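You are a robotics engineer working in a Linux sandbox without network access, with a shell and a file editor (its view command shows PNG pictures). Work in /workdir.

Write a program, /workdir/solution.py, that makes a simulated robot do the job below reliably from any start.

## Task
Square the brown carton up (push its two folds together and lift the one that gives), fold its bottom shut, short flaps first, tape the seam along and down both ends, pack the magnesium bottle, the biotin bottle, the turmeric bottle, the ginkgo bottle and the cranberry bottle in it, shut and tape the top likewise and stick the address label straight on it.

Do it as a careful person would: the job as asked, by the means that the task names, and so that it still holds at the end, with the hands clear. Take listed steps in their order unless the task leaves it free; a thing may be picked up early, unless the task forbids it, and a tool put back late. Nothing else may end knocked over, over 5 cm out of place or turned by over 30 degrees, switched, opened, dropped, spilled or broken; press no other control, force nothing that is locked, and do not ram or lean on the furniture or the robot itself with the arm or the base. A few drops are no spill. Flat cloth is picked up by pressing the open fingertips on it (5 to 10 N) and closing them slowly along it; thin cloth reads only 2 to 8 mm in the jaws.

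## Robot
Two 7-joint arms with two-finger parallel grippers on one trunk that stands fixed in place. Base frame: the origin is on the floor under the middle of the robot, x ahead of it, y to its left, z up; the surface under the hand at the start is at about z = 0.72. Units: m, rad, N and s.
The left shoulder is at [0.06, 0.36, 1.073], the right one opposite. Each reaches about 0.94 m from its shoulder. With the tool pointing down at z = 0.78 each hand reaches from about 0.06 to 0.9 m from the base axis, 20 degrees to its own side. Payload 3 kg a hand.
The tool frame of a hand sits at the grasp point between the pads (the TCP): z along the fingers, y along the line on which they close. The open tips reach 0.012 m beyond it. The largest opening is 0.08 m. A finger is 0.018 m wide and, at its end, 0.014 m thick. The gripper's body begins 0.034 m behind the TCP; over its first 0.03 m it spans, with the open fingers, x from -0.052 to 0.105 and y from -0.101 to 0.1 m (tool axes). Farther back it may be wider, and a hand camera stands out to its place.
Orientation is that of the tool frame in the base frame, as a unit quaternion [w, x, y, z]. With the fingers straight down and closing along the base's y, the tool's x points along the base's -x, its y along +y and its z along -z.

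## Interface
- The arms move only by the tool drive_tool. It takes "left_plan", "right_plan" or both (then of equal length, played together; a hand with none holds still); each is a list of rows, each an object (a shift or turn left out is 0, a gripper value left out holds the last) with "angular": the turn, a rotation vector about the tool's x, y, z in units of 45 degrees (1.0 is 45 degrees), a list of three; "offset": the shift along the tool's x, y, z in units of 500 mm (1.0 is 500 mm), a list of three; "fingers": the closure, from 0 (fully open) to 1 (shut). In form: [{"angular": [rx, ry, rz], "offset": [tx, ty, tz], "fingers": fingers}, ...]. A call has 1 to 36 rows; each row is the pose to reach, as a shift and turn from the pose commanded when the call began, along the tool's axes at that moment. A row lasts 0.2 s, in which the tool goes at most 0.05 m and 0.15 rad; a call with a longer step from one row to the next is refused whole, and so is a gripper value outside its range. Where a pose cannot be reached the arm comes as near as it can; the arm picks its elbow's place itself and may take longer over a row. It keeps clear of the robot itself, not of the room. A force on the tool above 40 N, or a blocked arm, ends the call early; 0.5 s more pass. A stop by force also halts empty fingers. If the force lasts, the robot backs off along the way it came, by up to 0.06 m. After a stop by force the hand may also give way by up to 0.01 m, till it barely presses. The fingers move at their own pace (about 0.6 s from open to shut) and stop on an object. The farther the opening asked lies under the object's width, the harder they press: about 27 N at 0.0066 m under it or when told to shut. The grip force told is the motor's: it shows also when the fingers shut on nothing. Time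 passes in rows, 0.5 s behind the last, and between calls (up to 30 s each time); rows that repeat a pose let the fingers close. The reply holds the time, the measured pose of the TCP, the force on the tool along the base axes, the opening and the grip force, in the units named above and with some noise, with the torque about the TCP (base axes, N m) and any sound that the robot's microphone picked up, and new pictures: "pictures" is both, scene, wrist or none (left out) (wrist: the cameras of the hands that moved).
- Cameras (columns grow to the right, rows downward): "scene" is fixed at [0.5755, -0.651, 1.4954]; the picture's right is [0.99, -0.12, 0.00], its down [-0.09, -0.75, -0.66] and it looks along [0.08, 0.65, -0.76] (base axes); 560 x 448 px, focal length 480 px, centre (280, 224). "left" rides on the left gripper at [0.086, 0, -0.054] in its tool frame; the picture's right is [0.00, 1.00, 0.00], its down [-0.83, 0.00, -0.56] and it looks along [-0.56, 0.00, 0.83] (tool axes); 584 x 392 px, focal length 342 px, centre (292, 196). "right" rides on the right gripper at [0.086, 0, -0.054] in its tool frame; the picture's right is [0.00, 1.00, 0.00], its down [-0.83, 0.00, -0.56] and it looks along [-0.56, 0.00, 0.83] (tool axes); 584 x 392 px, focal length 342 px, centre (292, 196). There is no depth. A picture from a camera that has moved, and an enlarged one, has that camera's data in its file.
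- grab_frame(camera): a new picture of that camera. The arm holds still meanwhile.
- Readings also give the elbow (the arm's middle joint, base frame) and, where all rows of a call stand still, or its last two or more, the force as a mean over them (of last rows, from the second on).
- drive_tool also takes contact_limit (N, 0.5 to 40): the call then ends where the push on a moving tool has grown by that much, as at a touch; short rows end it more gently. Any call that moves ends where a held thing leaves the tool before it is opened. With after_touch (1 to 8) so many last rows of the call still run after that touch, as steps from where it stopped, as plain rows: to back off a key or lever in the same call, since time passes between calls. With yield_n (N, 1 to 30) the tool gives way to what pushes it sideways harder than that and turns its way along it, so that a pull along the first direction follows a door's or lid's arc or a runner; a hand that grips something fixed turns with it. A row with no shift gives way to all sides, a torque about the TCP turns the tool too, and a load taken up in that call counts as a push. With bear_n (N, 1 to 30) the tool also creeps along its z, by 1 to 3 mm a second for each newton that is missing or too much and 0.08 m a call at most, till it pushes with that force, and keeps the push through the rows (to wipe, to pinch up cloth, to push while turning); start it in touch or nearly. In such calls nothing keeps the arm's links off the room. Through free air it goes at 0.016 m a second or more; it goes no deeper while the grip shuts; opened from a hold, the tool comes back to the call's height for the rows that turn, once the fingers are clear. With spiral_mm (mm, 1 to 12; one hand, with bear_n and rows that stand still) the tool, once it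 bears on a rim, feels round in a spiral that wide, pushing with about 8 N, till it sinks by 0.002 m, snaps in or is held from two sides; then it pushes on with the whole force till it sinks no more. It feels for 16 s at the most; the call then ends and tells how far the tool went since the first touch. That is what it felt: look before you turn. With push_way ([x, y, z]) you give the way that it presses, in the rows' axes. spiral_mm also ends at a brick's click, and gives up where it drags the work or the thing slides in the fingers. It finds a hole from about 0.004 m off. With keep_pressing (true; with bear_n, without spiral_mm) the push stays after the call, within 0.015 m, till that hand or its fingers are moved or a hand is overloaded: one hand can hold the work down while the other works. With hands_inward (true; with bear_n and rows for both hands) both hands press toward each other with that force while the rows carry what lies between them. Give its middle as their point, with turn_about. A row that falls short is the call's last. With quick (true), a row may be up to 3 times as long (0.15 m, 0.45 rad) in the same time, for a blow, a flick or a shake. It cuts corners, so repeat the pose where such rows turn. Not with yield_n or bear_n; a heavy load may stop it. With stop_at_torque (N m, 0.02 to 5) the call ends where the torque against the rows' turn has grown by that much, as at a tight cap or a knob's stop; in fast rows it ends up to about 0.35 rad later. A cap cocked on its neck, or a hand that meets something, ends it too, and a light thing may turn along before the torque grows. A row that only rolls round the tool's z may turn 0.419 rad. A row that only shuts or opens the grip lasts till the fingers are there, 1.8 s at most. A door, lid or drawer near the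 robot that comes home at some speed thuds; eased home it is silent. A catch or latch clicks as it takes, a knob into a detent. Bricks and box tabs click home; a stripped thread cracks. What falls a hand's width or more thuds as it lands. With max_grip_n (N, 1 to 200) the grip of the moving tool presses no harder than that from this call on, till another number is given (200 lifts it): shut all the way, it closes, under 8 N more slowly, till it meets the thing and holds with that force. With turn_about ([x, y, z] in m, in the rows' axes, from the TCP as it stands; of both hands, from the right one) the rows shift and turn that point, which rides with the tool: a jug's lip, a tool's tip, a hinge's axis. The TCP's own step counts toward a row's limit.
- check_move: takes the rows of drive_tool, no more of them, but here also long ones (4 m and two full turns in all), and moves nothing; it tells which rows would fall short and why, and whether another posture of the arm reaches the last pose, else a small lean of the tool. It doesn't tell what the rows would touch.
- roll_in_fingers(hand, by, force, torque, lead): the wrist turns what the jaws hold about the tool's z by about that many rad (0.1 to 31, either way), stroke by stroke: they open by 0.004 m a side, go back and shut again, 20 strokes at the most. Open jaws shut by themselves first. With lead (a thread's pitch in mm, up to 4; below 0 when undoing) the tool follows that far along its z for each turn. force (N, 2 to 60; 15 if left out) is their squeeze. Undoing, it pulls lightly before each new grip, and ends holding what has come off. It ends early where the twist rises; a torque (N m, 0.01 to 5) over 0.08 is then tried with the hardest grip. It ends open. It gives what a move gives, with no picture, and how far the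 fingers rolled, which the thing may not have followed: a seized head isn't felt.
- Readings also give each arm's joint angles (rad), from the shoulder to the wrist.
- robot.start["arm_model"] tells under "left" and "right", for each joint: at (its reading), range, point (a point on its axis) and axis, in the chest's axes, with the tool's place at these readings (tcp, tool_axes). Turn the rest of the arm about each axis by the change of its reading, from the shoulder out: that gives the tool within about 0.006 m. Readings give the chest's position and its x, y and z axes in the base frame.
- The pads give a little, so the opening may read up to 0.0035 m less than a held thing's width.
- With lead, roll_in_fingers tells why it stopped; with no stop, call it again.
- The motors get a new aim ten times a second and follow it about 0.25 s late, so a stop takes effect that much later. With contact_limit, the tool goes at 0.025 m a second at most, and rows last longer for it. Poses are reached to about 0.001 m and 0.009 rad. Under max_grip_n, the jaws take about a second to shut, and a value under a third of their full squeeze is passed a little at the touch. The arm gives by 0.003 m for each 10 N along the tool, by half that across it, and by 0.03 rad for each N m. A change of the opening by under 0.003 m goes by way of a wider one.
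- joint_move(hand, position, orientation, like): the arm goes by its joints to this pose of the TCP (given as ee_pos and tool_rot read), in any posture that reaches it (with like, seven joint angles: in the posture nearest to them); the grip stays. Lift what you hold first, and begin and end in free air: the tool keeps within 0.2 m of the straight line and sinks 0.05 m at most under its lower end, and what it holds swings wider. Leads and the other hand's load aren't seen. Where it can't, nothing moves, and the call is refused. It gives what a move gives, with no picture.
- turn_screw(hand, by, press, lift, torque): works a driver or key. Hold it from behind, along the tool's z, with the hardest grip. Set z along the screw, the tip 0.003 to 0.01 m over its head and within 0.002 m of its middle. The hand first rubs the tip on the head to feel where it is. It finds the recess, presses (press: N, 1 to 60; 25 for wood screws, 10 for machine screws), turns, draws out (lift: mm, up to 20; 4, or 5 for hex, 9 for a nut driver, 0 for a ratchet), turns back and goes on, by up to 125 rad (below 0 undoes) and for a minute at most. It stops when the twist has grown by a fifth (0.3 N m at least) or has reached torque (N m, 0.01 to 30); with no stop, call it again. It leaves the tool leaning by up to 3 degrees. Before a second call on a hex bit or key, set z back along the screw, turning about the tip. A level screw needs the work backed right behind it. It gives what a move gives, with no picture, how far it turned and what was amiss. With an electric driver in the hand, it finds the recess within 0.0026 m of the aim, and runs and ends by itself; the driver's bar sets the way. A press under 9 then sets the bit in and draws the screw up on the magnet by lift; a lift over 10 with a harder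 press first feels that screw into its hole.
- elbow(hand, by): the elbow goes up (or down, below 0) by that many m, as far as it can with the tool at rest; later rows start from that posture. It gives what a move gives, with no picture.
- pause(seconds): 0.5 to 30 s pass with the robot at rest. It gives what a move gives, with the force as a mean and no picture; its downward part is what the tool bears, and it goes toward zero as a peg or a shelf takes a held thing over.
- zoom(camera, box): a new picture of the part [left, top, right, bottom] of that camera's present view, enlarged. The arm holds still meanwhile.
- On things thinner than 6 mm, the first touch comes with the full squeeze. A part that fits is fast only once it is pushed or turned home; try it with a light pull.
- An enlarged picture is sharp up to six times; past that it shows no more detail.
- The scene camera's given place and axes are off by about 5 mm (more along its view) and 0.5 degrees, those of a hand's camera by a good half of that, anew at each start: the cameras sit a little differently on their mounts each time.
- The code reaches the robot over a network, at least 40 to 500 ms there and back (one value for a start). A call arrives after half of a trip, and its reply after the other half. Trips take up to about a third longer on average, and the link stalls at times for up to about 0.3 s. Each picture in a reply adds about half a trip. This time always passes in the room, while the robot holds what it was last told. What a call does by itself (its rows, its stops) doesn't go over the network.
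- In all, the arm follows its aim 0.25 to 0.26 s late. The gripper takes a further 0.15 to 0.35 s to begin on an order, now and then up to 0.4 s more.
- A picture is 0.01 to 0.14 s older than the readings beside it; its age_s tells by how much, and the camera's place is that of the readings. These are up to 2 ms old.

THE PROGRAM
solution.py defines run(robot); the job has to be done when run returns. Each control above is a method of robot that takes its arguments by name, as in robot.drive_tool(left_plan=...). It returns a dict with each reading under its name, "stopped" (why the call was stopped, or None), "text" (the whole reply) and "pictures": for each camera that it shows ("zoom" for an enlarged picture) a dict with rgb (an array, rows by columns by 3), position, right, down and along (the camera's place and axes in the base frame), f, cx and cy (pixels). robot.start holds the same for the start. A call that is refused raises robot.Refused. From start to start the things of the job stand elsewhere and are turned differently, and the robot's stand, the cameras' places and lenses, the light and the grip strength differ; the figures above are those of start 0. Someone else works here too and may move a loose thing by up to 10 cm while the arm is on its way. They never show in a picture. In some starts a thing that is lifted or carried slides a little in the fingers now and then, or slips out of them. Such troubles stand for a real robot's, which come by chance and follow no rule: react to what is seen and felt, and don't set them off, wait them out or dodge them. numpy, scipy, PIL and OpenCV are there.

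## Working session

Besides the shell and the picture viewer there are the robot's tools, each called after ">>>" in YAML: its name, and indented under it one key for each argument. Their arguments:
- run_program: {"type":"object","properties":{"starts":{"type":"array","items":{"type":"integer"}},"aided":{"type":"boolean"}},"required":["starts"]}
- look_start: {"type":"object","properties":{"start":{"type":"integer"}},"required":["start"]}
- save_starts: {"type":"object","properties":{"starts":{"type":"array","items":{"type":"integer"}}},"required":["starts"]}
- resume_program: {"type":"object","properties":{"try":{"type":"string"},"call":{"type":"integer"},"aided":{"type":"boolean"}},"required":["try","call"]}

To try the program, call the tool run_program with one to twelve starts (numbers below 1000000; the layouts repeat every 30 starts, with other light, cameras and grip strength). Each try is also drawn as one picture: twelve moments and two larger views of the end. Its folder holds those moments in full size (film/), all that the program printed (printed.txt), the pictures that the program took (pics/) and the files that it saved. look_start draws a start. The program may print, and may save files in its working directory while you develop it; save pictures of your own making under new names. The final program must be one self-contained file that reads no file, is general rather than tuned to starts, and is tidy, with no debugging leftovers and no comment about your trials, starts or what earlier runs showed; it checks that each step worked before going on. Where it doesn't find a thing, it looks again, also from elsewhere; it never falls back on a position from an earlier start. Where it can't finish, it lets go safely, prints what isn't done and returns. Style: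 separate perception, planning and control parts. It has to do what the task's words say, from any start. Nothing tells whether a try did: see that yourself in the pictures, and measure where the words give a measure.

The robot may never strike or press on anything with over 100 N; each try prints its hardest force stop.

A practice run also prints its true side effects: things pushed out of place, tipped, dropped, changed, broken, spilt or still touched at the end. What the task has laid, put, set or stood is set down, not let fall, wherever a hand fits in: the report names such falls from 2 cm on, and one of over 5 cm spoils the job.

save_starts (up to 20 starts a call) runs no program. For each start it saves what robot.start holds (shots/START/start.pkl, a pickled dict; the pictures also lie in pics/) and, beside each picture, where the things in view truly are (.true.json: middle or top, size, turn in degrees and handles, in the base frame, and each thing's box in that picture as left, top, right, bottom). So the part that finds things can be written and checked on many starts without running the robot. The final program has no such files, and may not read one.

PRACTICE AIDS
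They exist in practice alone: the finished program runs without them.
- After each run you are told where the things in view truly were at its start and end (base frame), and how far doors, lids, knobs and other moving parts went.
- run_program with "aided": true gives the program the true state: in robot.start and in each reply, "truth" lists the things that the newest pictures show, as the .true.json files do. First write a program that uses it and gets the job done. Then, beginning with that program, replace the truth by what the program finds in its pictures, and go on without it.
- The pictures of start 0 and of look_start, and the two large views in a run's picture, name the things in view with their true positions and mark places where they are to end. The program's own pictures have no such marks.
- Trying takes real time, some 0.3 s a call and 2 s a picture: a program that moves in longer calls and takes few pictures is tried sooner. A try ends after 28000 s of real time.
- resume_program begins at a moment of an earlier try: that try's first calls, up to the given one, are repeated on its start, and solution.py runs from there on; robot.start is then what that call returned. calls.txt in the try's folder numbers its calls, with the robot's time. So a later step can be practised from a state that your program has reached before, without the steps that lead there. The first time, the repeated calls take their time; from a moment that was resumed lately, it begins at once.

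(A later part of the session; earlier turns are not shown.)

```bash
cd /workdir; cat dev/src/40_job.py | sed -n 1,480p
```

```text
# ========================================================================================= the job


class Job:
    """Looks at the carton, does the step that its state calls for, and looks again to see what came of it."""
    TRIES = 8

    def __init__(self, robot):
        self.arms = Arms(robot)
        self.cameras = {hand: Camera(hand) for hand in HANDS}
        self.carton = None
        self.expected = []
        self.table_edge = self.bare_table = None
        self.bottles = {}
        self.gun = self.gun_home = self.gun_pivot = self.label = None
        self.in_hand = dict.fromkeys(HANDS)
        self.taken_at = None
        self.sealed = set()
        self.lost, self.hemmed_in = {}, set()
        self.packed, self.places_inside, self.fallen_area = {}, list(PLACES_INSIDE), 0.0
        self.label_drawn = self.labelled = False
        self.tries = Counter()

    def run(self):
        self.survey()
        self.work()

    def work(self):
        while True:
            try:
                self.look()
                step = self.next_step()
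                if step is None:
                    return
                stage = step.__name__, self.carton["stance"], len(self.packed)
                self.tries[stage] += 1
                if self.tries[stage] > self.TRIES:
                    raise GiveUp(f"the step '{step.__name__.replace('_', ' ')}' does not succeed")
                step()
            except Trouble as trouble:
                print("Trying again:", trouble)
                self.tries["trouble"] += 1
                if self.tries["trouble"] > 12:
                    raise GiveUp(str(trouble)) from trouble
                self.back_off()

    def next_step(self):
        carton = self.carton
        less, more = sorted((carton["left"], carton["right"]))
        if self.lost:
            return self.fetch_gun if "gun" in self.lost else self.find_slipped_bottle
        if carton["stance"] == LYING:
            if any(in_the_way(place) for place in self.bottles.values()):
                return self.make_room
            opened = carton["corner"] > 12
            if astray(carton, self.spot(), 0.009 + 0.025 * opened, 3 + 2 * opened) or carton["x"] > self.table_edge + 0.094:
                return self.draw_near
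            return self.square_up if opened else self.push_folds
        if carton["stance"] == UPSIDE_DOWN:
            if "bottom" in self.sealed and less > 56:
                return self.tip_over
            if less > 30:
                return self.seal
            if astray(carton, self.spot(), 0.025, 8):
                return self.slide
            return self.fold_bottom_in if more < 38 else self.fold_bottom_shut
        if carton["stance"] == ON_END:
            return self.stand_upright
        if self.labelled:
            return None
        if "top" in self.sealed and less > 56:
            return self.stick_label
        if more < -60 and (self.bottles or carton["far"] < 40) and astray(carton, self.spot(), *SEATED):
            return self.drag
        if len(self.packed) < len(BOTTLES):
            if more > -70:
                return self.slide if not self.packed and more > -20 and astray(carton, self.spot(), 0.012, 5) else self.spread_flaps
            return self.pack
        if min(carton["far"], carton["near"]) > 55:
            return self.seal if less > 30 else self.shut_top
        return self.shut_top if more < -60 else self.spread_flaps

    def spot(self):
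        """Where the carton belongs for the work that is due."""
        carton = self.carton
        if carton["stance"] == LYING:
            return flat_spot(self.table_edge, self.bottles)
        if carton["stance"] == UPRIGHT and max(carton["left"], carton["right"]) < -60:
            bottle = self.next_bottle()
            return packing_spot(self.table_edge, bool(bottle) and self.needs_room(bottle))
        return standing_spot(self.table_edge, self.bottles, carton["stance"], max(carton["left"], carton["right"]) >= 38)

    # ------------------------------------------------------------------------------------- looking

    def view(self, hand):
        hands = {name: self.arms.pose(name).opened(self.arms.gap(name)) for name in HANDS}
        return View(self.arms.picture(hand), self.cameras[hand], hands)

    def view_from(self, hand, pose):
        self.come(hand, pose, "down")
        return self.view(hand)

    def views_from(self, **poses):
        self.arms.move(**poses)
        return [self.view(hand) for hand in poses]

    def views_of(self, hand, place):
        return [self.view_from(hand, pose) for pose in viewpoints(hand, place)]

    def search(self, find, hand, near):
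        """Look for a thing where it is thought to be, then all over the table; a find from afar is checked from nearby."""
        for target in [near] * bool(near) + [{"x": 0.75, "y": y * SIDE[hand]} for y in (0.15, 0.36, -0.05)]:
            found = find(self.views_of(hand, target))
            if found and distance(found, target) > 0.06:
                found = find(self.views_of(hand, found))
            if found:
                return found
        return None

    def seek(self, name, find, hand, near):
        found = self.search(find, hand, near)
        if found is None:
            raise GiveUp(f"the {name} is nowhere to be seen")
        return found

    def survey(self):
        front = self.views_from(left=Pose(vec(0.52, 0.1, 1.08), DOWN, 0.08), right=Pose(vec(0.5, -0.24, 1.08), DOWN, 0.08))
        above = self.views_from(left=Pose(vec(0.7, 0.1, 1.07), pointing(90, 90)), right=Pose(vec(0.7, -0.4, 1.07), pointing(-90, 90)))
        carton = find_flat_carton(front) or find_flat_carton(above)
        if carton is None:
            raise GiveUp("the flat carton is nowhere to be seen")
        self.carton = calibrate(self.cameras, carton, front + above)
        left = front[:1] + self.views_from(left=Pose(vec(0.7, 0.32, 1.05), pointing(90, 90)))
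        self.table_edge = find_table_edge(above + left[1:])
        self.bare_table = bare_table(left)
        self.label = find_label(left, LABEL_ON_FEEDER, FEEDER_YAWS)
        self.gun = self.gun_home = find_gun([front[1], above[1]]) or self.seek("tape gun", find_gun, "right", None)
        for bottle in BOTTLES:
            self.bottles[bottle.name] = self.find_bottle(left, bottle) or self.seek_bottle(bottle, None)

    def seek_bottle(self, bottle, near):
        """If it is not found while the carton's flaps are spread, the carton is drawn aside for a second search."""
        def find(views):
            return self.find_bottle(views, bottle, near)

        aside = packing_spot(self.table_edge, True)
        if max(self.carton["left"], self.carton["right"]) < -60 and astray(self.carton, aside, *SEATED):
            found = self.search(find, "left", near)
            if found:
                return found
            self.drag(aside)
            self.look()
            self.stand_by("right")
        return self.seek(bottle.name + " bottle", find, "left", near)

    def find_bottle(self, views, bottle, near=None):
        return find_bottle(views, bottle, bottle_floors(self.table_edge, self.label, self.carton), near)

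    def look(self):
        """Find the carton anew with both cameras, from a second pair of places if the first leaves doubt."""
        guesses = self.expected + [self.carton]
        self.part_hands()
        for wide in (False, True):
            poses = carton_viewpoints(guesses[0], wide)
            for hand, pose in poses.items():
                self.come(hand, pose, "down")
            if self.recognise([self.view(hand) for hand in HANDS], guesses):
                self.expected = []
                return
        raise Trouble("the carton cannot be made out")

    def recognise(self, views, guesses):
        carton, support = track_carton(views, guesses)
        if support > 0.6:
            standing = carton["stance"] in (UPSIDE_DOWN, UPRIGHT)
            self.carton = half_turned(carton) if standing and abs(wrap(carton["yaw"] + 45)) > 90 else carton
        return support > 0.6

    def glance(self, hand):
        """Bring the carton's state up to date from where this hand is."""
        if not self.recognise([self.view(hand)], self.expected + [self.carton]):
            raise Trouble("the carton cannot be made out")
        self.expected = []

    def expect(self, **changes):
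        self.expected.insert(0, {**self.carton, **changes})

    # -------------------------------------------------------------------------------------- moving

    def come(self, hand, pose, posture):
        """Bring a hand through the free air to a pose, by its joints if it has to turn far."""
        arms = self.arms
        if np.linalg.norm(rotation_between(arms.aim[hand].R, pose.R)) > 0.9:
            arms.rise(HIGH - 0.04, hand)
            arms.repose(hand, within_stretch(hand, pose.at_height(max(pose.p[2], HIGH - 0.04))), posture)
        arms.move(**{hand: [within_stretch(hand, pose.at_height(max(pose.p[2], arms.aim[hand].p[2]))), pose]})

    def stand_by(self, hand):
        """Take a hand out of the other's way, to where its camera sees the carton."""
        self.come(hand, side_viewpoint(hand, self.carton), "down")

    def part_hands(self):
        """Lift the hands, and take each to its own side of the carton."""
        self.arms.rise(HIGH - 0.04, *HANDS)
        lacking = {hand: 0.13 - SIDE[hand] * (pose.p[1] - carton_frame(self.carton).p[1]) for hand, pose in self.arms.aim.items()}
        aside = {hand: self.arms.aim[hand].moved(SIDE[hand] * way * Y) for hand, way in lacking.items() if way > 0.02}
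        if aside:
            self.arms.move(**aside)

    def back_off(self):
        """Put down what is held, which may itself go wrong once, and take the hands up and away."""
        for action in (self.unload, self.unload, self.withdraw):
            for hand in HANDS[::-1]:
                try:
                    action(hand)
                except Trouble as trouble:
                    print("While backing off:", trouble)

    def unload(self, hand):
        """Put what the hand holds back where it came from, or note where the hand has lost it."""
        arms, held = self.arms, self.in_hand[hand]
        if held and arms.gap(hand) < 0.012:
            self.lost[held], self.in_hand[hand] = dict(zip("xy", arms.aim[hand].p)), None
            arms.grip(hand, 0.03)
        elif held == "gun":
            arms.move(right=[arms.aim[hand].moved(0.02 * Z), arms.aim[hand].at_height(1.17)])
            self.put_gun(self.gun)
        elif held:
            self.put_bottle(self.taken_at)

    def withdraw(self, hand):
        arms = self.arms
        here = arms.aim[hand]
        if here.p[2] < HIGH - 0.06:
            if 0.001 < arms.gap(hand) < 0.02:
                arms.grip(hand, 0.03)
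            arms.move(**{hand: here.moved(-0.06 * here.R[:, 2])}, step=0.02)
            arms.rise(HIGH - 0.04, hand)

    def pinch(self, pose, posture, approach=0.05):
        """Close the left fingers on a flap."""
        self.come("left", pose.moved(-approach * pose.R[:, 2]), posture)
        self.arms.move(left=pose, step=0.02)
        if not 0.001 < self.arms.grip("left", 0.0) < 0.006:
            raise Trouble("the fingers did not catch the flap")

    def let_go_of_flap(self):
        if self.arms.gap("left") < 0.001:
            raise Trouble("the flap has slipped from the fingers")
        self.arms.grip("left", 0.03)
        self.arms.shift("left", 0.07 * Z)

    def carry_by_flap(self, *stations):
        """Bring the pinched carton into one stance and place after the other, and let go of it."""
        grip = carton_frame(self.carton).inverse() @ self.arms.aim["left"]
        for start, goal in zip((self.carton, *stations), stations):
            self.expected.insert(0, goal)
            frames = carry_frames(start, carton_frame(goal), 0.003 * (start["stance"] == goal["stance"]))
            self.arms.move(left=[frame @ grip for frame in frames], step=0.02)
        self.let_go_of_flap()

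    # ---------------------------------------------------------------------------------- squaring up

    def make_room(self):
        self.stand_by("right")
        for _ in range(3):
            for bottle in BOTTLES:
                if in_the_way(self.bottles[bottle.name]):
                    self.move_bottle_aside(bottle)

    def draw_near(self):
        """Drag the lying carton to the table's edge under two fingertips."""
        arms, goal = self.arms, self.spot()
        aside = gun_spot(self.gun, self.carton, goal)
        if astray(self.gun, aside, 0.002, 1):
            self.stand_by("left")
            self.take_gun()
            self.put_gun(aside)
            return
        corner = self.carton["corner"]
        touch = tip_at(vec(0, -WIDTH * cos(corner) * (0.5 if corner < 12 else 1), 2 * CARD + WIDTH * sin(corner)), DOWN, 0.08)
        start = place_of(self.carton) @ touch
        self.stand_by("left")
        self.come("right", start.moved(0.03 * Z), "down")
        arms.move(right=start.moved(0.002 * Z), step=0.01)
        arms.move(right=[arms.aim["right"]] * 5, bear_n=6)
        self.expect(**goal)
        arms.move(right=(place_of(goal) @ touch).at_height(arms.aim["right"].p[2]), step=0.01, swing=0.05, bear_n=6)
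        arms.shift("right", 0.05 * Z)

    def push_folds(self):
        """Push the two folds together, lift the one that gives, and open the carton till it stays partly open."""
        arms, place = self.arms, place_of(self.carton)
        left, right = LENGTH / 2, -LENGTH / 2 - WIDTH
        starts = {"left": place @ left_fold_pose(left + 0.005, 0.0037, 7), "right": place @ right_fold_pose(right - 0.005, 0.009, 10)}
        for hand, pose in starts.items():
            self.come(hand, pose.at_height(0.95), "down")
        arms.move(**{hand: pose.moved(0.02 * Z) for hand, pose in starts.items()})
        trim = arms.settle(**starts)
        across = place.R[:, 1]

        def squeeze(inward, lift=0.0):
            arms.move(left=starts["left"].moved(trim["left"] - inward * across),
                      right=starts["right"].moved(trim["right"] + inward * across + lift * Z))
            return (arms.force("left") - arms.force("right")) @ across / 2, (arms.pose("left").p - arms.pose("right").p) @ across

        for inward in np.arange(0.004, 0.015, 0.0012):
            force, span = squeeze(inward)
            if force > 7:
                break
        else:
            raise Trouble("the fingers did not meet the folds")
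        for more, lift in ((0.0015, 0.01), (0.003, 0.02), (0.005, 0.02), (0.007, 0.02), (0.009, 0.022)):
            if span - squeeze(inward + more, lift)[1] > 0.0027:
                break
        if span - (arms.pose("left").p - arms.pose("right").p) @ across < 0.0015:
            raise Trouble("the fold did not rise")
        fold = place.local(arms.pose("left").point(vec(0.009, 0, 0.012)))[1]
        path = [folds_at(corner, fold - 0.0004 * (corner - 15), np.interp(corner, (20, 30, 50), (8, 5.5, 3.5)))
                for corner in range(20, 51, 5)]
        self.expect(corner=19.0, y=self.carton["y"] - 0.014)
        arms.move(**{hand: [(place @ poses[i]).moved(trim[hand]) for poses in path] for i, hand in enumerate(HANDS)},
                  step=0.005, swing=0.03)
        lowered = place @ right_fold_pose(fold - 0.014 - LENGTH - WIDTH * cos(18), CARD + WIDTH * sin(18), 10)
        arms.move(right=lowered, step=0.008)
        arms.move(left=arms.aim["left"].moved(0.005 * across + 0.15 * Z), right=lowered.moved(-0.015 * across))

    def square_up(self):
        """Holding the carton by a flap, bend it past square till it springs back to square; then stand it up."""
        arms, place = self.arms, place_of(self.carton)
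        self.stand_by("right")
        self.pinch((place @ LYING_PINCH).opened(0.03), "level pinch", 0.042)
        for _ in range(3):
            corner = self.carton["corner"]
            if corner > 82:
                break
            start = place @ overbend_pose(corner - 1)
            self.come("right", start.moved(-0.02 * place.R[:, 1]), "down")
            self.expect(corner=86.0)
            arms.move(right=[place @ overbend_pose(angle) for angle in np.linspace(corner, 132, 16)], step=0.02)
            for angle in np.arange(133.5, 143, 1.5):
                arms.move(right=place @ overbend_pose(angle))
                if np.linalg.norm(arms.force("right")) > 5:
                    break
            arms.move(right=[place @ overbend_pose(back) for back in np.linspace(angle, 70, 8)], step=0.02)
            arms.shift("right", -0.03 * place.R[:, 1] + 0.15 * Z)
            self.stand_by("right")
            self.glance("right")
            place = place_of(self.carton)
        if self.carton["corner"] < 78:
            raise Trouble("the carton does not stay square")
        spot = standing_spot(self.table_edge, self.bottles, UPSIDE_DOWN, False)
        self.carry_by_flap(new_carton(UPSIDE_DOWN, **spot, corner=self.carton["corner"]))

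    def slide(self):
        """Turn and shift the standing carton by an upright flap."""
        goal = {**self.carton, **self.spot()}
        if goal["left"] >= 38 and self.carton["yaw"] < -45:
            goal["yaw"] = -180.0
        self.stand_by("right")
        self.pinch(carton_frame(self.carton) @ flap_pinch(self.carton, goal), "across")
        self.carry_by_flap(goal)

    # ---------------------------------------------------------------------------------- the bottom

    def fold_bottom_in(self):
        """Fold the short flaps down, and a long one over them far enough to keep them there."""
        arms, deep = self.arms, self.carton["left"] > 20
        frame = rim_frame(self.carton) @ level(0, 0, 0, 90)
        ways = {hand: [within(frame, part) for part in pinch_fold(hand, deep)] for hand in HANDS}
        for hand in HANDS:
            self.come(hand, ways[hand][0][0].moved(0.06 * SIDE[hand] * Y), "from the side")
        self.expect(far=85.0, near=85.0, left=45.0 if deep else 28.0)
        for part, step in enumerate((0.02, 0.006, 0.04, 0.01)):
            arms.move(**{hand: ways[hand][part] for hand in HANDS}, step=step)
            if part == 1 and min(arms.force(hand)[2] for hand in HANDS) < 3:
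                raise Trouble("a short flap is not under the finger")

    def fold_bottom_shut(self):
        """Press the leaning long flap down, which pins the carton, and fold the other one over."""
        arms, rim = self.arms, rim_frame(self.carton)
        second, first = sorted(HANDS, key=self.carton.get)
        angles = {first: (20, 45, 62, 80, 97, 97, 97, 97, 95, 75, 55, 35, 15),
                  second: (-15, 0, 5, 5, 0, 30, 60, 80, 95, 75, 55, 35, 15)}
        ways = {hand: [rim @ long_flap_push(hand, angle) for angle in angles[hand]] for hand in HANDS}
        for hand in HANDS:
            self.come(hand, ways[hand][0].moved(vec(0, 0.05 * SIDE[hand], 0.03)), "from the side")
        arms.move(**{hand: way[0] for hand, way in ways.items()})
        self.expect(**{first: 52.0, second: 44.0})
        arms.move(**ways, step=0.006)
        arms.move(**{hand: arms.aim[hand].moved(vec(0, 0.03 * SIDE[hand], 0.06)) for hand in HANDS})

    def tip_over(self):
        """Take the carton between both hands and lay it on its end, the open top toward the robot."""
        arms, frame = self.arms, carton_frame(self.carton)
        goal = new_carton(ON_END, self.table_edge + 0.148, -0.18, 0.0, 180 - self.carton["corner"])
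        for hand in HANDS:
            self.come(hand, (frame @ side_squeeze(hand, 0.03)).moved(0.05 * Z), "against the sides")
        arms.move(**{hand: frame @ side_squeeze(hand, 0.015) for hand in HANDS})
        for clearance in np.arange(-0.003, -0.0125, -0.0015):
            arms.move(**{hand: frame @ side_squeeze(hand, clearance) for hand in HANDS}, step=0.004)
            if (arms.force("left") - arms.force("right")) @ frame.R[:, 1] / 2 > 8:
                break
        else:
            raise Trouble("the hands did not meet the carton")
        self.expected = [goal]
        frames = carry_frames(self.carton, carton_frame(goal) @ Pose(np.zeros(3), turn(Y, 180)), 0.01)
        arms.move(**{hand: [way @ side_squeeze(hand, clearance) for way in frames[:-1]] for hand in HANDS}, step=0.02)
        arms.move(**{hand: [frames[-1] @ side_squeeze(hand, c) for c in (clearance, 0.004, 0.025)] for hand in HANDS}, step=0.005)

    def stand_upright(self):
        frame = carton_frame(self.carton)
        self.stand_by("right")
        self.pinch(frame @ Pose(vec(0, SIDE_WALL, WALL / 2 + 0.064), pointing(0, 90), 0.04), "upright pinch")
        upright = new_carton(UPRIGHT, self.table_edge + 0.135, -0.146, 0.0, self.carton["corner"])
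        self.carry_by_flap(upright, {**upright, **standing_spot(self.table_edge, self.bottles, UPRIGHT, False)})

    # -------------------------------------------------------------------------------------- taping

    def take_gun(self):
        """Grip the handle with one finger against the roll, which braces the gun against twisting in the fingers."""
        arms = self.arms
        for _ in range(4):
            believed = self.gun
            grip = place_of(believed) @ GUN_GRIP
            place = find_gun([self.view_from("right", grip.moved(0.05 * grip.R[:, 0] + 0.21 * Z).opened(0.08))])
            self.gun = place or self.seek("tape gun", find_gun, "right", believed)
            if place and not astray(place, believed, 0.015, 6):
                break
        else:
            raise Trouble("the tape gun is not found from above")
        grip = place_of(self.gun) @ GUN_GRIP
        behind = grip.moved(0.013 * grip.R[:, 0])
        arms.move(right=[behind.moved(0.08 * Z).opened(0.05), behind.moved(0.025 * Z)])
        arms.settle(right=behind)
        arms.grip("right", 0.028)
        arms.shift("right", -0.018 * grip.R[:, 0], step=0.004)
        if abs(arms.grip("right", 0.0) - 0.022) > 0.004:
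            arms.grip("right", 0.05)
            raise Trouble("the fingers did not catch the tape gun's handle")
        self.in_hand["right"] = "gun"
        self.gun_pivot = find_gun_pivot(self.view("right"), arms.pose("right"))
        arms.shift("right", 0.04 * Z, step=0.02)

    def put_gun(self, place):
        arms, grip = self.arms, place_of(place) @ GUN_GRIP
        if arms.aim["right"].R[2, 2] > -0.9:
            arms.move(right=[Pose(vec(0.5, -0.4, 1.1), gun_pose(0, 0, 90).R), Pose(vec(0.6, -0.43, 1.0), DOWN), grip.moved(0.08 * Z)])
        arms.move(right=[grip.moved(0.04 * Z), grip.moved(0.012 * Z)])
        arms.move(right=grip.moved(-0.008 * Z), step=0.004, contact_limit=3)
        arms.grip("right", 0.04)
        self.in_hand["right"], self.gun = None, place
        arms.move(right=[arms.aim["right"].moved(0.008 * grip.R[:, 0] + up * Z) for up in (0.003, 0.1)])

    def fetch_gun(self):
        """Find the tape gun that has slipped from the fingers, and bring it a step nearer to how it lay before."""
        self.stand_by("left")
        gun = self.lost["gun"] = self.seek("tape gun", find_fallen_gun, "right", self.lost["gun"])
        if not astray(gun, self.gun, 0.035, 15):
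            if gun["overturned"]:
                self.turn_gun_over(gun)
            else:
                self.gun = self.lost.pop("gun")
            return
        obstacles = self.obstacles(None, self.carton)
        grips = sliding_grips(gun, self.gun, obstacles)
        if grips:
            self.slide_gun(*grips)
        else:
            self.draw_gun_out(gun_touch(gun, obstacles))

    def draw_gun_out(self, touch):
        """Drag the gun out from behind the carton under the fingertips."""
        if touch is None:
            raise GiveUp("the tape gun has fallen out of reach")
        arms, (x, y, _) = self.arms, touch.p
        goal = vec(0.75, self.gun["y"] - 0.03, 0)
        self.come("right", touch._replace(p=goal).at_height(0.9), "forward")
        arms.move(right=[touch._replace(p=vec(min(x, 0.86), goal[1], 0.86)), touch.at_height(0.86), touch.moved(0.03 * Z)])
        if not arms.move(right=touch.moved(-0.015 * Z), step=0.005, contact_limit=4):
```

```bash
cd /workdir; cat dev/src/40_job.py | sed -n 480,940p
```

```text
        if not arms.move(right=touch.moved(-0.015 * Z), step=0.005, contact_limit=4):
            raise Trouble("the fingers did not meet the tape gun")
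        bearing = {"bear_n": 10, "push_way": (-Z @ touch.R).tolist()}
        arms.move(right=[arms.aim["right"]] * 6, **bearing)
        way = [vec(min(x, 0.87), y - 0.03), vec(0.85, goal[1] + 0.08), goal[:2]]
        self.lost["gun"] = {"x": goal[0], "y": goal[1]}
        arms.move(right=[Pose(vec(*point, arms.aim["right"].p[2]), touch.R) for point in way], step=0.012, **bearing)
        arms.shift("right", 0.1 * Z)

    def grip_handle(self, grip):
        arms = self.arms
        self.come("right", grip.moved(0.1 * Z).opened(0.06), "down")
        arms.move(right=grip.moved(-0.035 * grip.R[:, 2]))
        if arms.move(right=grip, step=0.005, contact_limit=6) or abs(arms.grip("right", 0.0) - 0.022) > 0.004:
            arms.grip("right", 0.06)
            raise Trouble("the fingers did not catch the tape gun's handle")

    def let_go_of_handle(self):
        arms = self.arms
        arms.shift("right", -0.02 * Z, step=0.004, contact_limit=3)
        arms.grip("right", 0.05)
        self.lost["gun"] = dict(zip("xy", arms.aim["right"].p + 0.08 * X))
        arms.shift("right", 0.1 * Z)

    def slide_gun(self, grip, end):
        """Slide the gun by its handle: first away from the carton, then round."""
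        self.grip_handle(grip)
        way = [grip, grip._replace(p=vec(grip.p[0], min(grip.p[1], end.p[1]), grip.p[2])), end]
        self.arms.move(right=[pose.moved(0.008 * Z) for pose in way], step=0.012, swing=0.08)
        self.let_go_of_handle()

    def turn_gun_over(self, gun):
        grip = handle_grip(gun, -0.138, 0)
        self.grip_handle(grip)
        self.arms.move(right=turning_over(grip), step=0.015)
        self.let_go_of_handle()

    def seal(self):
        """Press the two leaning long flaps down and tape them."""
        rim = rim_frame(self.carton)
        self.come("right", Pose(vec(0.55, -0.42, HIGH - 0.04), DOWN), "down")
        self.come("left", rim @ seam_hold(-0.045, 0, 0.065), "down")
        self.arms.move(left=rim @ seam_hold(-0.045, 0, 0), step=0.006)
        self.arms.press("left", 20, 8)
        self.tape()

    def tape(self):
        """With the left hand holding the flaps shut, run the gun up the far end, along the seam and down the near end."""
        arms = self.arms
        end = "bottom" if self.carton["stance"] == UPSIDE_DOWN else "top"
        self.expect(**dict.fromkeys(FLAPS, 90.0))
        self.stand_by("right")
        self.glance("right")
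        lid = lid_frame(self.carton)
        up, onto, along = tape_path()
        self.take_gun()
        arms.heard()
        roller = self.hang_gun(lid, up[0])
        trim = roller.meet_wall(up[0])
        roller.follow(up, trim)
        trim = roller.follow(onto, trim)
        sounds = arms.heard()
        if "rip" not in sounds:
            raise Trouble("the tape did not catch")
        here = arms.aim["left"]
        arms.lean_on("left", [here.moved(0.04 * Z), here.moved(vec(-0.01, 0.1, 0.07)),
                              Pose(here.p + vec(-0.01, 0.14, 0.07), pointing(-120, 60)), lid @ side_hold(0.04), lid @ side_hold(0)], 20)
        roller.follow(along, trim)
        roller.tear_off(along[-1])
        self.put_gun(self.gun_home if end == "top" else self.gun)
        arms.shift("left", vec(0, 0.05, 0.08))
        if "snap" in sounds:
            print(f"The tape tore on its way onto the {end}")
        else:
            self.inspect_tape(end)

    def hang_gun(self, lid, start):
        """Bring the gun, hanging, before the far wall; allow for how it has pivoted in the fingers on the way."""
        arms = self.arms
        arms.move(right=way_to_hang(lid, lid @ gun_pose(start.x + 0.032, start.z, 0)))
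        pivot = find_gun_pivot(self.view("right"), arms.pose("right"))
        if pivot is None or abs(pivot - (self.gun_pivot or 0.0)) > 25:
            raise Trouble("the tape gun has turned in the fingers")
        roller = Roller(arms, lid, 0.0 if self.gun_pivot is None else pivot - self.gun_pivot)
        arms.move(right=[roller.pose(start.x + out, start.z, 0) for out in (0.028, 0.014)])
        return roller

    def inspect_tape(self, end):
        self.part_hands()
        poses = seam_viewpoints(self.carton)
        for hand in HANDS:
            self.come(hand, poses[hand], "looking back")
        views = [self.view(hand) for hand in HANDS]
        self.expect(**dict.fromkeys(FLAPS, 90.0))
        if not self.recognise(views, [self.carton]):
            raise Trouble("the carton cannot be made out")
        bare = bare_parts_of_seam(views, self.carton)
        if bare:
            print(f"The {end} has no tape " + " and ".join(bare))
        else:
            self.sealed.add(end)

    # ------------------------------------------------------------------------------------- packing

    def spread_flaps(self):
        """Bend the long top flaps outward till they stay level, out of the hand's way."""
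        arms, rim = self.arms, rim_frame(self.carton)
        first = {hand: -self.carton[hand] - 14 for hand in HANDS}
        ways = {hand: [rim @ long_flap_spread(hand, angle) for angle in (*np.linspace(first[hand], 168, 14), 148, 128, 108, 88, 70)]
                for hand in HANDS}
        for hand in HANDS:
            self.come(hand, ways[hand][0].moved(vec(0, 0.1 * SIDE[hand], 0.1)), "across")
        arms.move(**{hand: [way[0].moved(0.05 * Z), way[0]] for hand, way in ways.items()})
        self.expect(left=-92.0, right=-92.0)
        arms.move(**ways, step=0.007)

    def sight_bottle(self, bottle, R):
        """Bring the open hand over a standing bottle. Gives its grip, or None if the bottle is not as it was believed."""
        believed = self.bottles[bottle.name]

        def as_believed(place):
            return place and place["stance"] == UPRIGHT and distance(place, believed) < 0.012

        view = self.view_from("left", cap_grip(bottle, believed, R).moved(0.1 * Z).opened(0.08))
        place = self.find_bottle([view], bottle, believed)
        place = self.bottles[bottle.name] = place if as_believed(place) else self.seek_bottle(bottle, believed)
        return cap_grip(bottle, place, R) if as_believed(place) else None

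    def close_on(self, grip, width):
        """Come gently onto a part of a bottle that is so wide; tells whether it was caught."""
        arms, before = self.arms, grip.moved(-0.035 * grip.R[:, 2]).opened(width + 0.02)
        self.come("left", before.at_height(max(before.p[2], CARRY_HEIGHT - 0.045)), "down")
        arms.move(left=before, step=0.03)
        arms.move(left=grip, step=0.005, contact_limit=6)
        if np.linalg.norm(arms.aim["left"].p - grip.p) < 0.003 and abs(arms.grip("left", 0.0) - width + 0.001) < 0.0032:
            return True
        arms.grip("left", before.gap + 0.004)
        arms.move(left=[before.opened(None), before.moved(0.08 * Z)])
        return False

    def take_bottle(self, bottle, grip, width):
        if not self.close_on(grip, width):
            raise Trouble(f"the fingers did not catch the {bottle.name} bottle")
        self.in_hand["left"], self.taken_at = bottle, grip

    def set_bottle_down(self, pose):
        arms = self.arms
        arms.move(left=pose.moved(-0.008 * Z), step=0.004, contact_limit=3)
        if arms.gap("left") < 0.012:
            raise Trouble("the bottle has slipped from the fingers")
        arms.grip("left", arms.gap("left") + 0.007)
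        self.in_hand["left"] = None

    def put_bottle(self, pose, height=CARRY_HEIGHT):
        """Carry the held bottle at this height to where the hand has this pose, and set it down."""
        arms = self.arms
        arms.move(left=[arms.aim["left"].at_height(height), pose.at_height(height), pose.moved(0.012 * Z)], step=0.035)
        self.set_bottle_down(pose)
        arms.move(left=arms.aim["left"].at_height(CARRY_HEIGHT))

    def others(self, bottle):
        return {other: self.bottles[other.name] for other in BOTTLES if other != bottle and other.name in self.bottles}

    def obstacles(self, bottle, carton):
        """What the hand has to keep clear of at this bottle, with the carton in this state."""
        solids = [solid for other, state in self.others(bottle).items() for solid in other.shape(state)]
        return cloud(solids + carton_shape(carton) + (feeder_shape(self.label) if self.label else []))

    def way_to_shift(self, bottle, place, carton):
        """A grip on a lying bottle, with its new state and grip, if there is room; at need the hand presses the flap down."""
        grips, obstacles = lying_grips(bottle, place, False), self.obstacles(bottle, carton)
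        grip = roomiest("left", grips, obstacles) or roomiest("left", grips, self.obstacles(bottle, {**carton, "left": -150.0}))
        goal_and_end = grip and shifting_grips(bottle, place, grip, obstacles)
        return goal_and_end and (grip, *goal_and_end)

    def height_over_others(self, bottle):
        """How high the hand has to carry a lying bottle."""
        floor = self.bottles[bottle.name]["floor"]
        return 0.03 + max([floor + 0.008] + [other.shape(state)[0][:, 2].max() for other, state in self.others(bottle).items()])

    def move_bottle_aside(self, bottle):
        place = self.bottles[bottle.name]
        if place["stance"] == LYING:
            self.raise_bottle(bottle)
            return
        spot = bottle_spot(self.others(bottle).values(), self.bare_table, self.table_edge, place)
        grip = self.sight_bottle(bottle, reaching(place))
        if grip:
            self.take_bottle(bottle, grip, bottle.cap_width)
            self.put_bottle(cap_grip(bottle, spot, grip.R))
            self.bottles[bottle.name] = spot

    def raise_bottle(self, bottle):
        """Stand a fallen bottle up, or lay it where there is room for that. Which end is a pale cap may have to be felt."""
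        arms = self.arms
        seen = self.bottles[bottle.name] = self.seek_bottle(bottle, self.bottles[bottle.name])
        if seen["stance"] != LYING:
            return
        for place in (seen, end_for_end(bottle, seen)) if bottle.cap_colour == "pale" else (seen,):
            grips = raising_grips(bottle, place, self.obstacles(bottle, self.carton))
            if grips is None:
                self.shift_fallen_bottle(bottle, place)
                return
            grip, end = grips
            if self.close_on(grip, bottle.cap_width):
                self.in_hand["left"], self.taken_at = bottle, grip
                arms.move(left=raising_way(grip, end, self.height_over_others(bottle)), step=0.02)
                self.set_bottle_down(end)
                arms.grip("left", bottle.cap_width + 0.022)
                arms.move(left=[arms.aim["left"].moved(vec(0, 0.01, 0.04)), arms.aim["left"].moved(vec(0, 0.05, 0.2))])
                self.bottles[bottle.name] = standing_at(*end.p[:2])
                return

    def shift_fallen_bottle(self, bottle, place):
        way = self.way_to_shift(bottle, place, self.carton)
        if way is None:
            self.hemmed_in.add(bottle)
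            raise Trouble(f"there is no room to take the {bottle.name} bottle")
        grip, goal, end = way
        self.take_bottle(bottle, grip, bottle.width)
        height = self.height_over_others(bottle)
        self.arms.move(left=[pose.at_height(height) for pose in (grip, grip._replace(p=end.p), Pose(end.p, half_turn("left", grip.R, end.R)))],
                       step=0.035)
        self.put_bottle(end, height)
        self.bottles[bottle.name] = goal

    def next_bottle(self):
        """The bottle whose turn it is; a fallen one waits while there is no room to stand it up."""
        carton = {**self.carton, **packing_spot(self.table_edge, True)}

        def blocked(bottle):
            place = self.bottles[bottle.name]
            if place["stance"] != LYING or bottle in self.hemmed_in:
                return place["stance"] == LYING
            return not (raising_grips(bottle, place, self.obstacles(bottle, carton)) or self.way_to_shift(bottle, place, carton))

        return min((bottle for bottle in BOTTLES if bottle.name in self.bottles), key=blocked, default=None)

    def needs_room(self, bottle):
        """Whether the carton has to stand aside for the hand to get at this bottle."""
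        place, spot = self.bottles[bottle.name], packing_spot(self.table_edge)
        near = by_the_flap(place, spot if astray(self.carton, spot, *SEATED) else self.carton)
        return place["floor"] == TABLE and (place["stance"] == LYING or near)

    def drag(self, goal=None):
        """Draw the open carton over the table to its spot, with the fingertips of both hands on its long rims."""
        arms, rim, goal = self.arms, rim_frame(self.carton), {**self.carton, **(goal or self.spot())}
        holds = {hand: rim @ rim_hold(hand) for hand in HANDS}
        for hand, hold in holds.items():
            self.come(hand, hold.moved(vec(0, 0.1 * SIDE[hand], 0.1)), "from the side")
        arms.move(**{hand: [hold.moved(0.06 * Z), hold.moved(0.006 * Z)] for hand, hold in holds.items()})
        for hand, hold in holds.items():
            if not arms.move(**{hand: hold.moved(-0.02 * Z)}, step=0.005, contact_limit=3):
                raise Trouble("the fingers did not meet the carton's rim")
        bearing = {"bear_n": 6, "push_way": (-Z @ holds["left"].R).tolist()}
        arms.move(**{hand: [arms.aim[hand]] * 4 for hand in HANDS}, **bearing)
        self.expect(**goal)
        arms.move(**{hand: rim_frame(goal) @ rim.inverse() @ arms.aim[hand] for hand in HANDS}, step=0.006, swing=0.025, **bearing)
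        arms.move(**{hand: [arms.aim[hand].moved(vec(0, out * SIDE[hand], up)) for out, up in ((0, 0.03), (0.08, 0.14))] for hand in HANDS})

    def pack(self):
        """Pack the bottles in turn, for as long as the carton stands where it should; an awkward one is set right first."""
        self.stand_by("right")
        for _ in range(2 * len(BOTTLES)):
            bottle = self.next_bottle()
            if bottle is None or astray(self.carton, self.spot(), *SEATED):
                return
            place = self.bottles[bottle.name]
            if place["stance"] == LYING or out_of_reach(place) or self.needs_room(bottle):
                self.move_bottle_aside(bottle)
            else:
                self.pack_bottle(bottle)

    def pack_bottle(self, bottle):
        arms = self.arms
        yaw, held = packing_hand(self.places_inside[0][0])
        grip = self.sight_bottle(bottle, turn(Z, packing_turn(self.bottles[bottle.name], yaw)) @ held)
        if grip is None:
            return
        self.take_bottle(bottle, grip, bottle.cap_width)
        self.glance("right")
        for _ in range(len(self.places_inside)):
            pose, here = packing_pose(bottle, self.carton, *self.places_inside[0]), arms.aim["left"].at_height(CARRY_HEIGHT)
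            if np.linalg.norm(rotation_between(here.R, pose.R)) > 1:
                turning = [Pose(vec(0.72, 0.13, CARRY_HEIGHT), R) for R in (half_turn("left", here.R, pose.R), pose.R)]
                arms.move(left=[here, *turning], swing=0.15)
            if self.is_free(pose):
                break
            self.places_inside.append(self.places_inside.pop(0))
        else:
            raise Trouble(f"there is no room in the carton for the {bottle.name} bottle")
        self.set_bottle_down(pose)
        self.count_packed(bottle, self.places_inside[0])
        arms.move(left=[arms.aim["left"].at_height(CARRY_HEIGHT), arms.aim["left"]._replace(p=vec(0.66, 0.1, CARRY_HEIGHT))])

    def is_free(self, pose):
        """Lower the held bottle nearly to its place in the carton; by feel, if another has fallen in."""
        arms, jumbled = self.arms, None in self.packed.values()
        way = [arms.aim["left"].at_height(CARRY_HEIGHT), pose.at_height(CARRY_HEIGHT)]
        arms.move(left=way + [pose.moved((0.1 if jumbled else 0.012) * Z)], step=0.035)
        return not (jumbled and arms.move(left=pose.moved(0.008 * Z), step=0.005, contact_limit=4))

    def count_packed(self, bottle, place):
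        """Note the bottle's place in the carton, which is not known of one that fell in."""
        self.packed[bottle.name] = place
        del self.bottles[bottle.name], self.places_inside[0]

    def find_slipped_bottle(self):
        """A bottle that fell into the carton is packed; one that fell beside it may have knocked others over."""
        bottle, near = next(iter(self.lost.items()))
        if self.carton["stance"] == UPRIGHT and self.more_inside():
            self.count_packed(bottle, None)
        else:
            self.stand_by("right")
            self.bottles[bottle.name] = self.seek_bottle(bottle, near)
            views = self.views_of("left", {"x": 0.72, "y": 0.17})
            for other, believed in self.others(bottle).items():
                self.bottles[other.name] = self.find_bottle(views, other, believed) or believed
        del self.lost[bottle]

    def more_inside(self):
        """Whether the carton holds more than it is known to."""
        self.stand_by("left")
        views = [self.view_from("right", pose) for pose in inside_viewpoints(self.carton)]
        floor = place_of(self.carton)
        known = [solid for bottle in BOTTLES if self.packed.get(bottle.name)
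                 for solid in bottle.shape(standing_at(*floor.point((*self.packed[bottle.name], 0))[:2], CARTON_FLOOR))]
        before, self.fallen_area = self.fallen_area, area_inside(views, self.carton, known)
        return self.fallen_area > before + 0.0003

    # ------------------------------------------------------------------------------------- the top

    def shut_top(self):
        """Fold the short flaps down and the long ones over them; one hand always presses, so the carton stays put."""
        arms, carton, rim = self.arms, self.carton, rim_frame(self.carton)

        def bring_over(hand, x, gap):
            way = [rim @ long_flap_lift(hand, angle, x, gap) for angle in np.linspace(carton[hand] - 12, 86, 20)]
            outside = way[0].moved(0.038 * SIDE[hand] * rim.R[:, 1])
            arms.move(**{hand: [arms.aim[hand].moved(vec(0, 0.03 * SIDE[hand], 0.04)), outside.moved(0.07 * Z), outside, way[0]]})
            arms.move(**{hand: way}, step=0.01)

        def fold_short(hand, end, gap, radius):
            way = [rim @ short_flap_push(hand, end, angle, gap, radius) for angle in np.linspace(-15, 92, 13)]
            arms.move(**{hand: [arms.aim[hand].at_height(way[0].p[2] + 0.05), way[0].moved(0.05 * Z), way[0]]})
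            arms.move(**{hand: way}, step=0.008)
            arms.press(hand, 14)

        for hand in HANDS:
            self.come(hand, rim @ Pose(vec(0, 0.17 * SIDE[hand], 0.12), from_side(hand, 40), 0.0), "from the side")
        self.expect(far=88.0, near=88.0, right=45.0, left=13.0)
        if min(carton["far"], carton["near"]) <= 55:
            hold = rim @ tip_at(vec(-0.02, 0.066, 0), from_side("left", 40), 0.04, -1)
            arms.lean_on("left", [hold.moved(0.05 * Z), hold], 14)
            fold_short("right", 1, 0.0, 0.05)
            fold_short("left", -1, 0.08, 0.066)
        bring_over("right", 0.085, 0.0)
        arms.press("right", 14)
        if carton["left"] < 0:
            bring_over("left", -0.03, 0.06)
            arms.move(left=[rim @ long_flap_lift("left", angle, -0.03, 0.06) for angle in (75, 55, 35, 15, -5)], step=0.015)
        way = [rim @ seam_sweep(angle) for angle in np.linspace(-10, 86, 11)]
        arms.move(left=[arms.aim["left"].moved(vec(-0.02, 0.03, 0.07)), Pose(way[0].p + vec(-0.02, 0.04, 0.09), pointing(-120, 60)),
                        way[0].moved(0.06 * Z), way[0]])
        arms.move(left=way, step=0.01)
        arms.press("left", 20)
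        arms.move(right=[arms.aim["right"].moved(vec(0, -0.04, 0.05)), arms.aim["right"]._replace(p=vec(0.64, -0.38, HIGH - 0.04))])
        self.expected = []
        self.tape()

    def label_on_lid(self):
        """Look at the carton from the right, and find the label on its lid."""
        self.stand_by("right")
        views = [self.view("right")]
        if not self.recognise(views, [self.carton]):
            raise Trouble("the carton cannot be made out")
        return find_label(views, lid_frame(self.carton).p[2], self.carton["yaw"] + np.arange(-88, 90, 4), self.carton)

    def stick_label(self):
        label = self.label_on_lid()
        if label is None:
            self.take_label()
            self.lay_label()
            self.stand_by("left")
            label = self.label_on_lid()
            if label is None:
                raise Trouble("the label is not on the lid")
        self.press_label(label)
        label = self.label_on_lid()
        if label is None:
            raise Trouble("the label has not stayed on the lid")
        if abs(wrap(label["yaw"] - self.carton["yaw"], 90)) > 8:
            raise GiveUp("the label sticks askew")
        self.labelled = True

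    def take_label(self):
        """Pinch the label's free end and draw it off the feeder; once drawn, it clings to a finger till it is pinned."""
        arms = self.arms
        label = self.search(lambda views: find_label(views, LABEL_ON_FEEDER, FEEDER_YAWS, self.label), "left", self.label)
        if label is None:
            if self.label_drawn:
                return
            raise GiveUp("the label is nowhere to be seen")
        self.label, self.label_drawn = label, True
        pinch, feeder = label_pinch(self.label), place_of(self.label)
        self.come("left", pinch.moved(-0.07 * pinch.R[:, 2]), "forward")
        arms.move(left=pinch, step=0.02)
        arms.grip("left", 0.0)
        arms.move(left=[pinch.opened(None).moved(feeder.R @ vec(-back, 0, up))
                        for back, up in ((0.02, 0.005), (0.06, 0.015), (0.11, 0.03), (0.14, 0.08))], step=0.01)
        arms.move(left=arms.aim["left"].at_height(0.99), step=0.03)

    def lay_label(self):
        """Lay the label on the lid, and pin it with the right fingertips while the left ones come away from its glue."""
        arms = self.arms
        self.glance("right")
        lid = lid_frame(self.carton)
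        way, pin = within(lid, [label_lay(*angles) for angles in LABEL_LAY]), lid @ LABEL_PIN
        self.come("left", way[0].at_height(0.99).opened(0.0), "forward")
        arms.move(left=way[0].moved(0.03 * Z))
        self.come("right", pin.moved(vec(0.04, -0.22, 0.15)), "down")
        arms.move(left=way, step=0.01)
        arms.lean_on("right", [pin.moved(vec(0.04, 0, 0.06)), pin], 10)
        arms.grip("left", 0.012)
        arms.shift("left", lid.R @ vec(-0.05, 0, 0.005), step=0.005)
        arms.shift("right", vec(0.03, -0.1, 0.15))
        arms.shift("left", lid.R @ vec(-0.03, 0, 0.15))

    def press_label(self, label):
        """Dab the label down all over with the right fingertips."""
        arms = self.arms
        dabs = [place_of(label, label["z"]) @ tip_at(vec(x, y, 0), DOWN, 0.0) for x in (0, 0.038, -0.038) for y in (-0.018, 0.018)]
        self.stand_by("left")
        self.come("right", dabs[0].moved(0.02 * Z), "down")
        for dab in dabs:
            arms.move(right=[arms.aim["right"].at_height(dab.p[2] + 0.012), dab.moved(0.012 * Z)], step=0.02)
            if not arms.move(right=dab.moved(-0.006 * Z), step=0.003, contact_limit=3):
                raise Trouble("the fingers did not meet the lid")
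            arms.move(right=[arms.aim["right"]] * 5, bear_n=8)
        arms.shift("right", 0.1 * Z)

    def undone(self):
        """The parts of the job that are not known to be done."""
        parts = [("squaring the carton", self.carton is not None and self.carton["stance"] != LYING),
                 ("shutting and taping the bottom", "bottom" in self.sealed),
                 *((f"packing the {bottle.name} bottle", bottle.name in self.packed) for bottle in BOTTLES),
                 ("shutting and taping the top", "top" in self.sealed), ("sticking the label on", self.labelled)]
        return [name for name, done in parts if not done]


def run(robot):
    job = Job(robot)
    try:
        job.run()
    except (GiveUp, Trouble) as reason:
        print("Giving up:", reason)
        job.back_off()
    undone = job.undone()
    print("Not done: " + "; ".join(undone) if undone else "The carton is packed, taped and labelled.")
```

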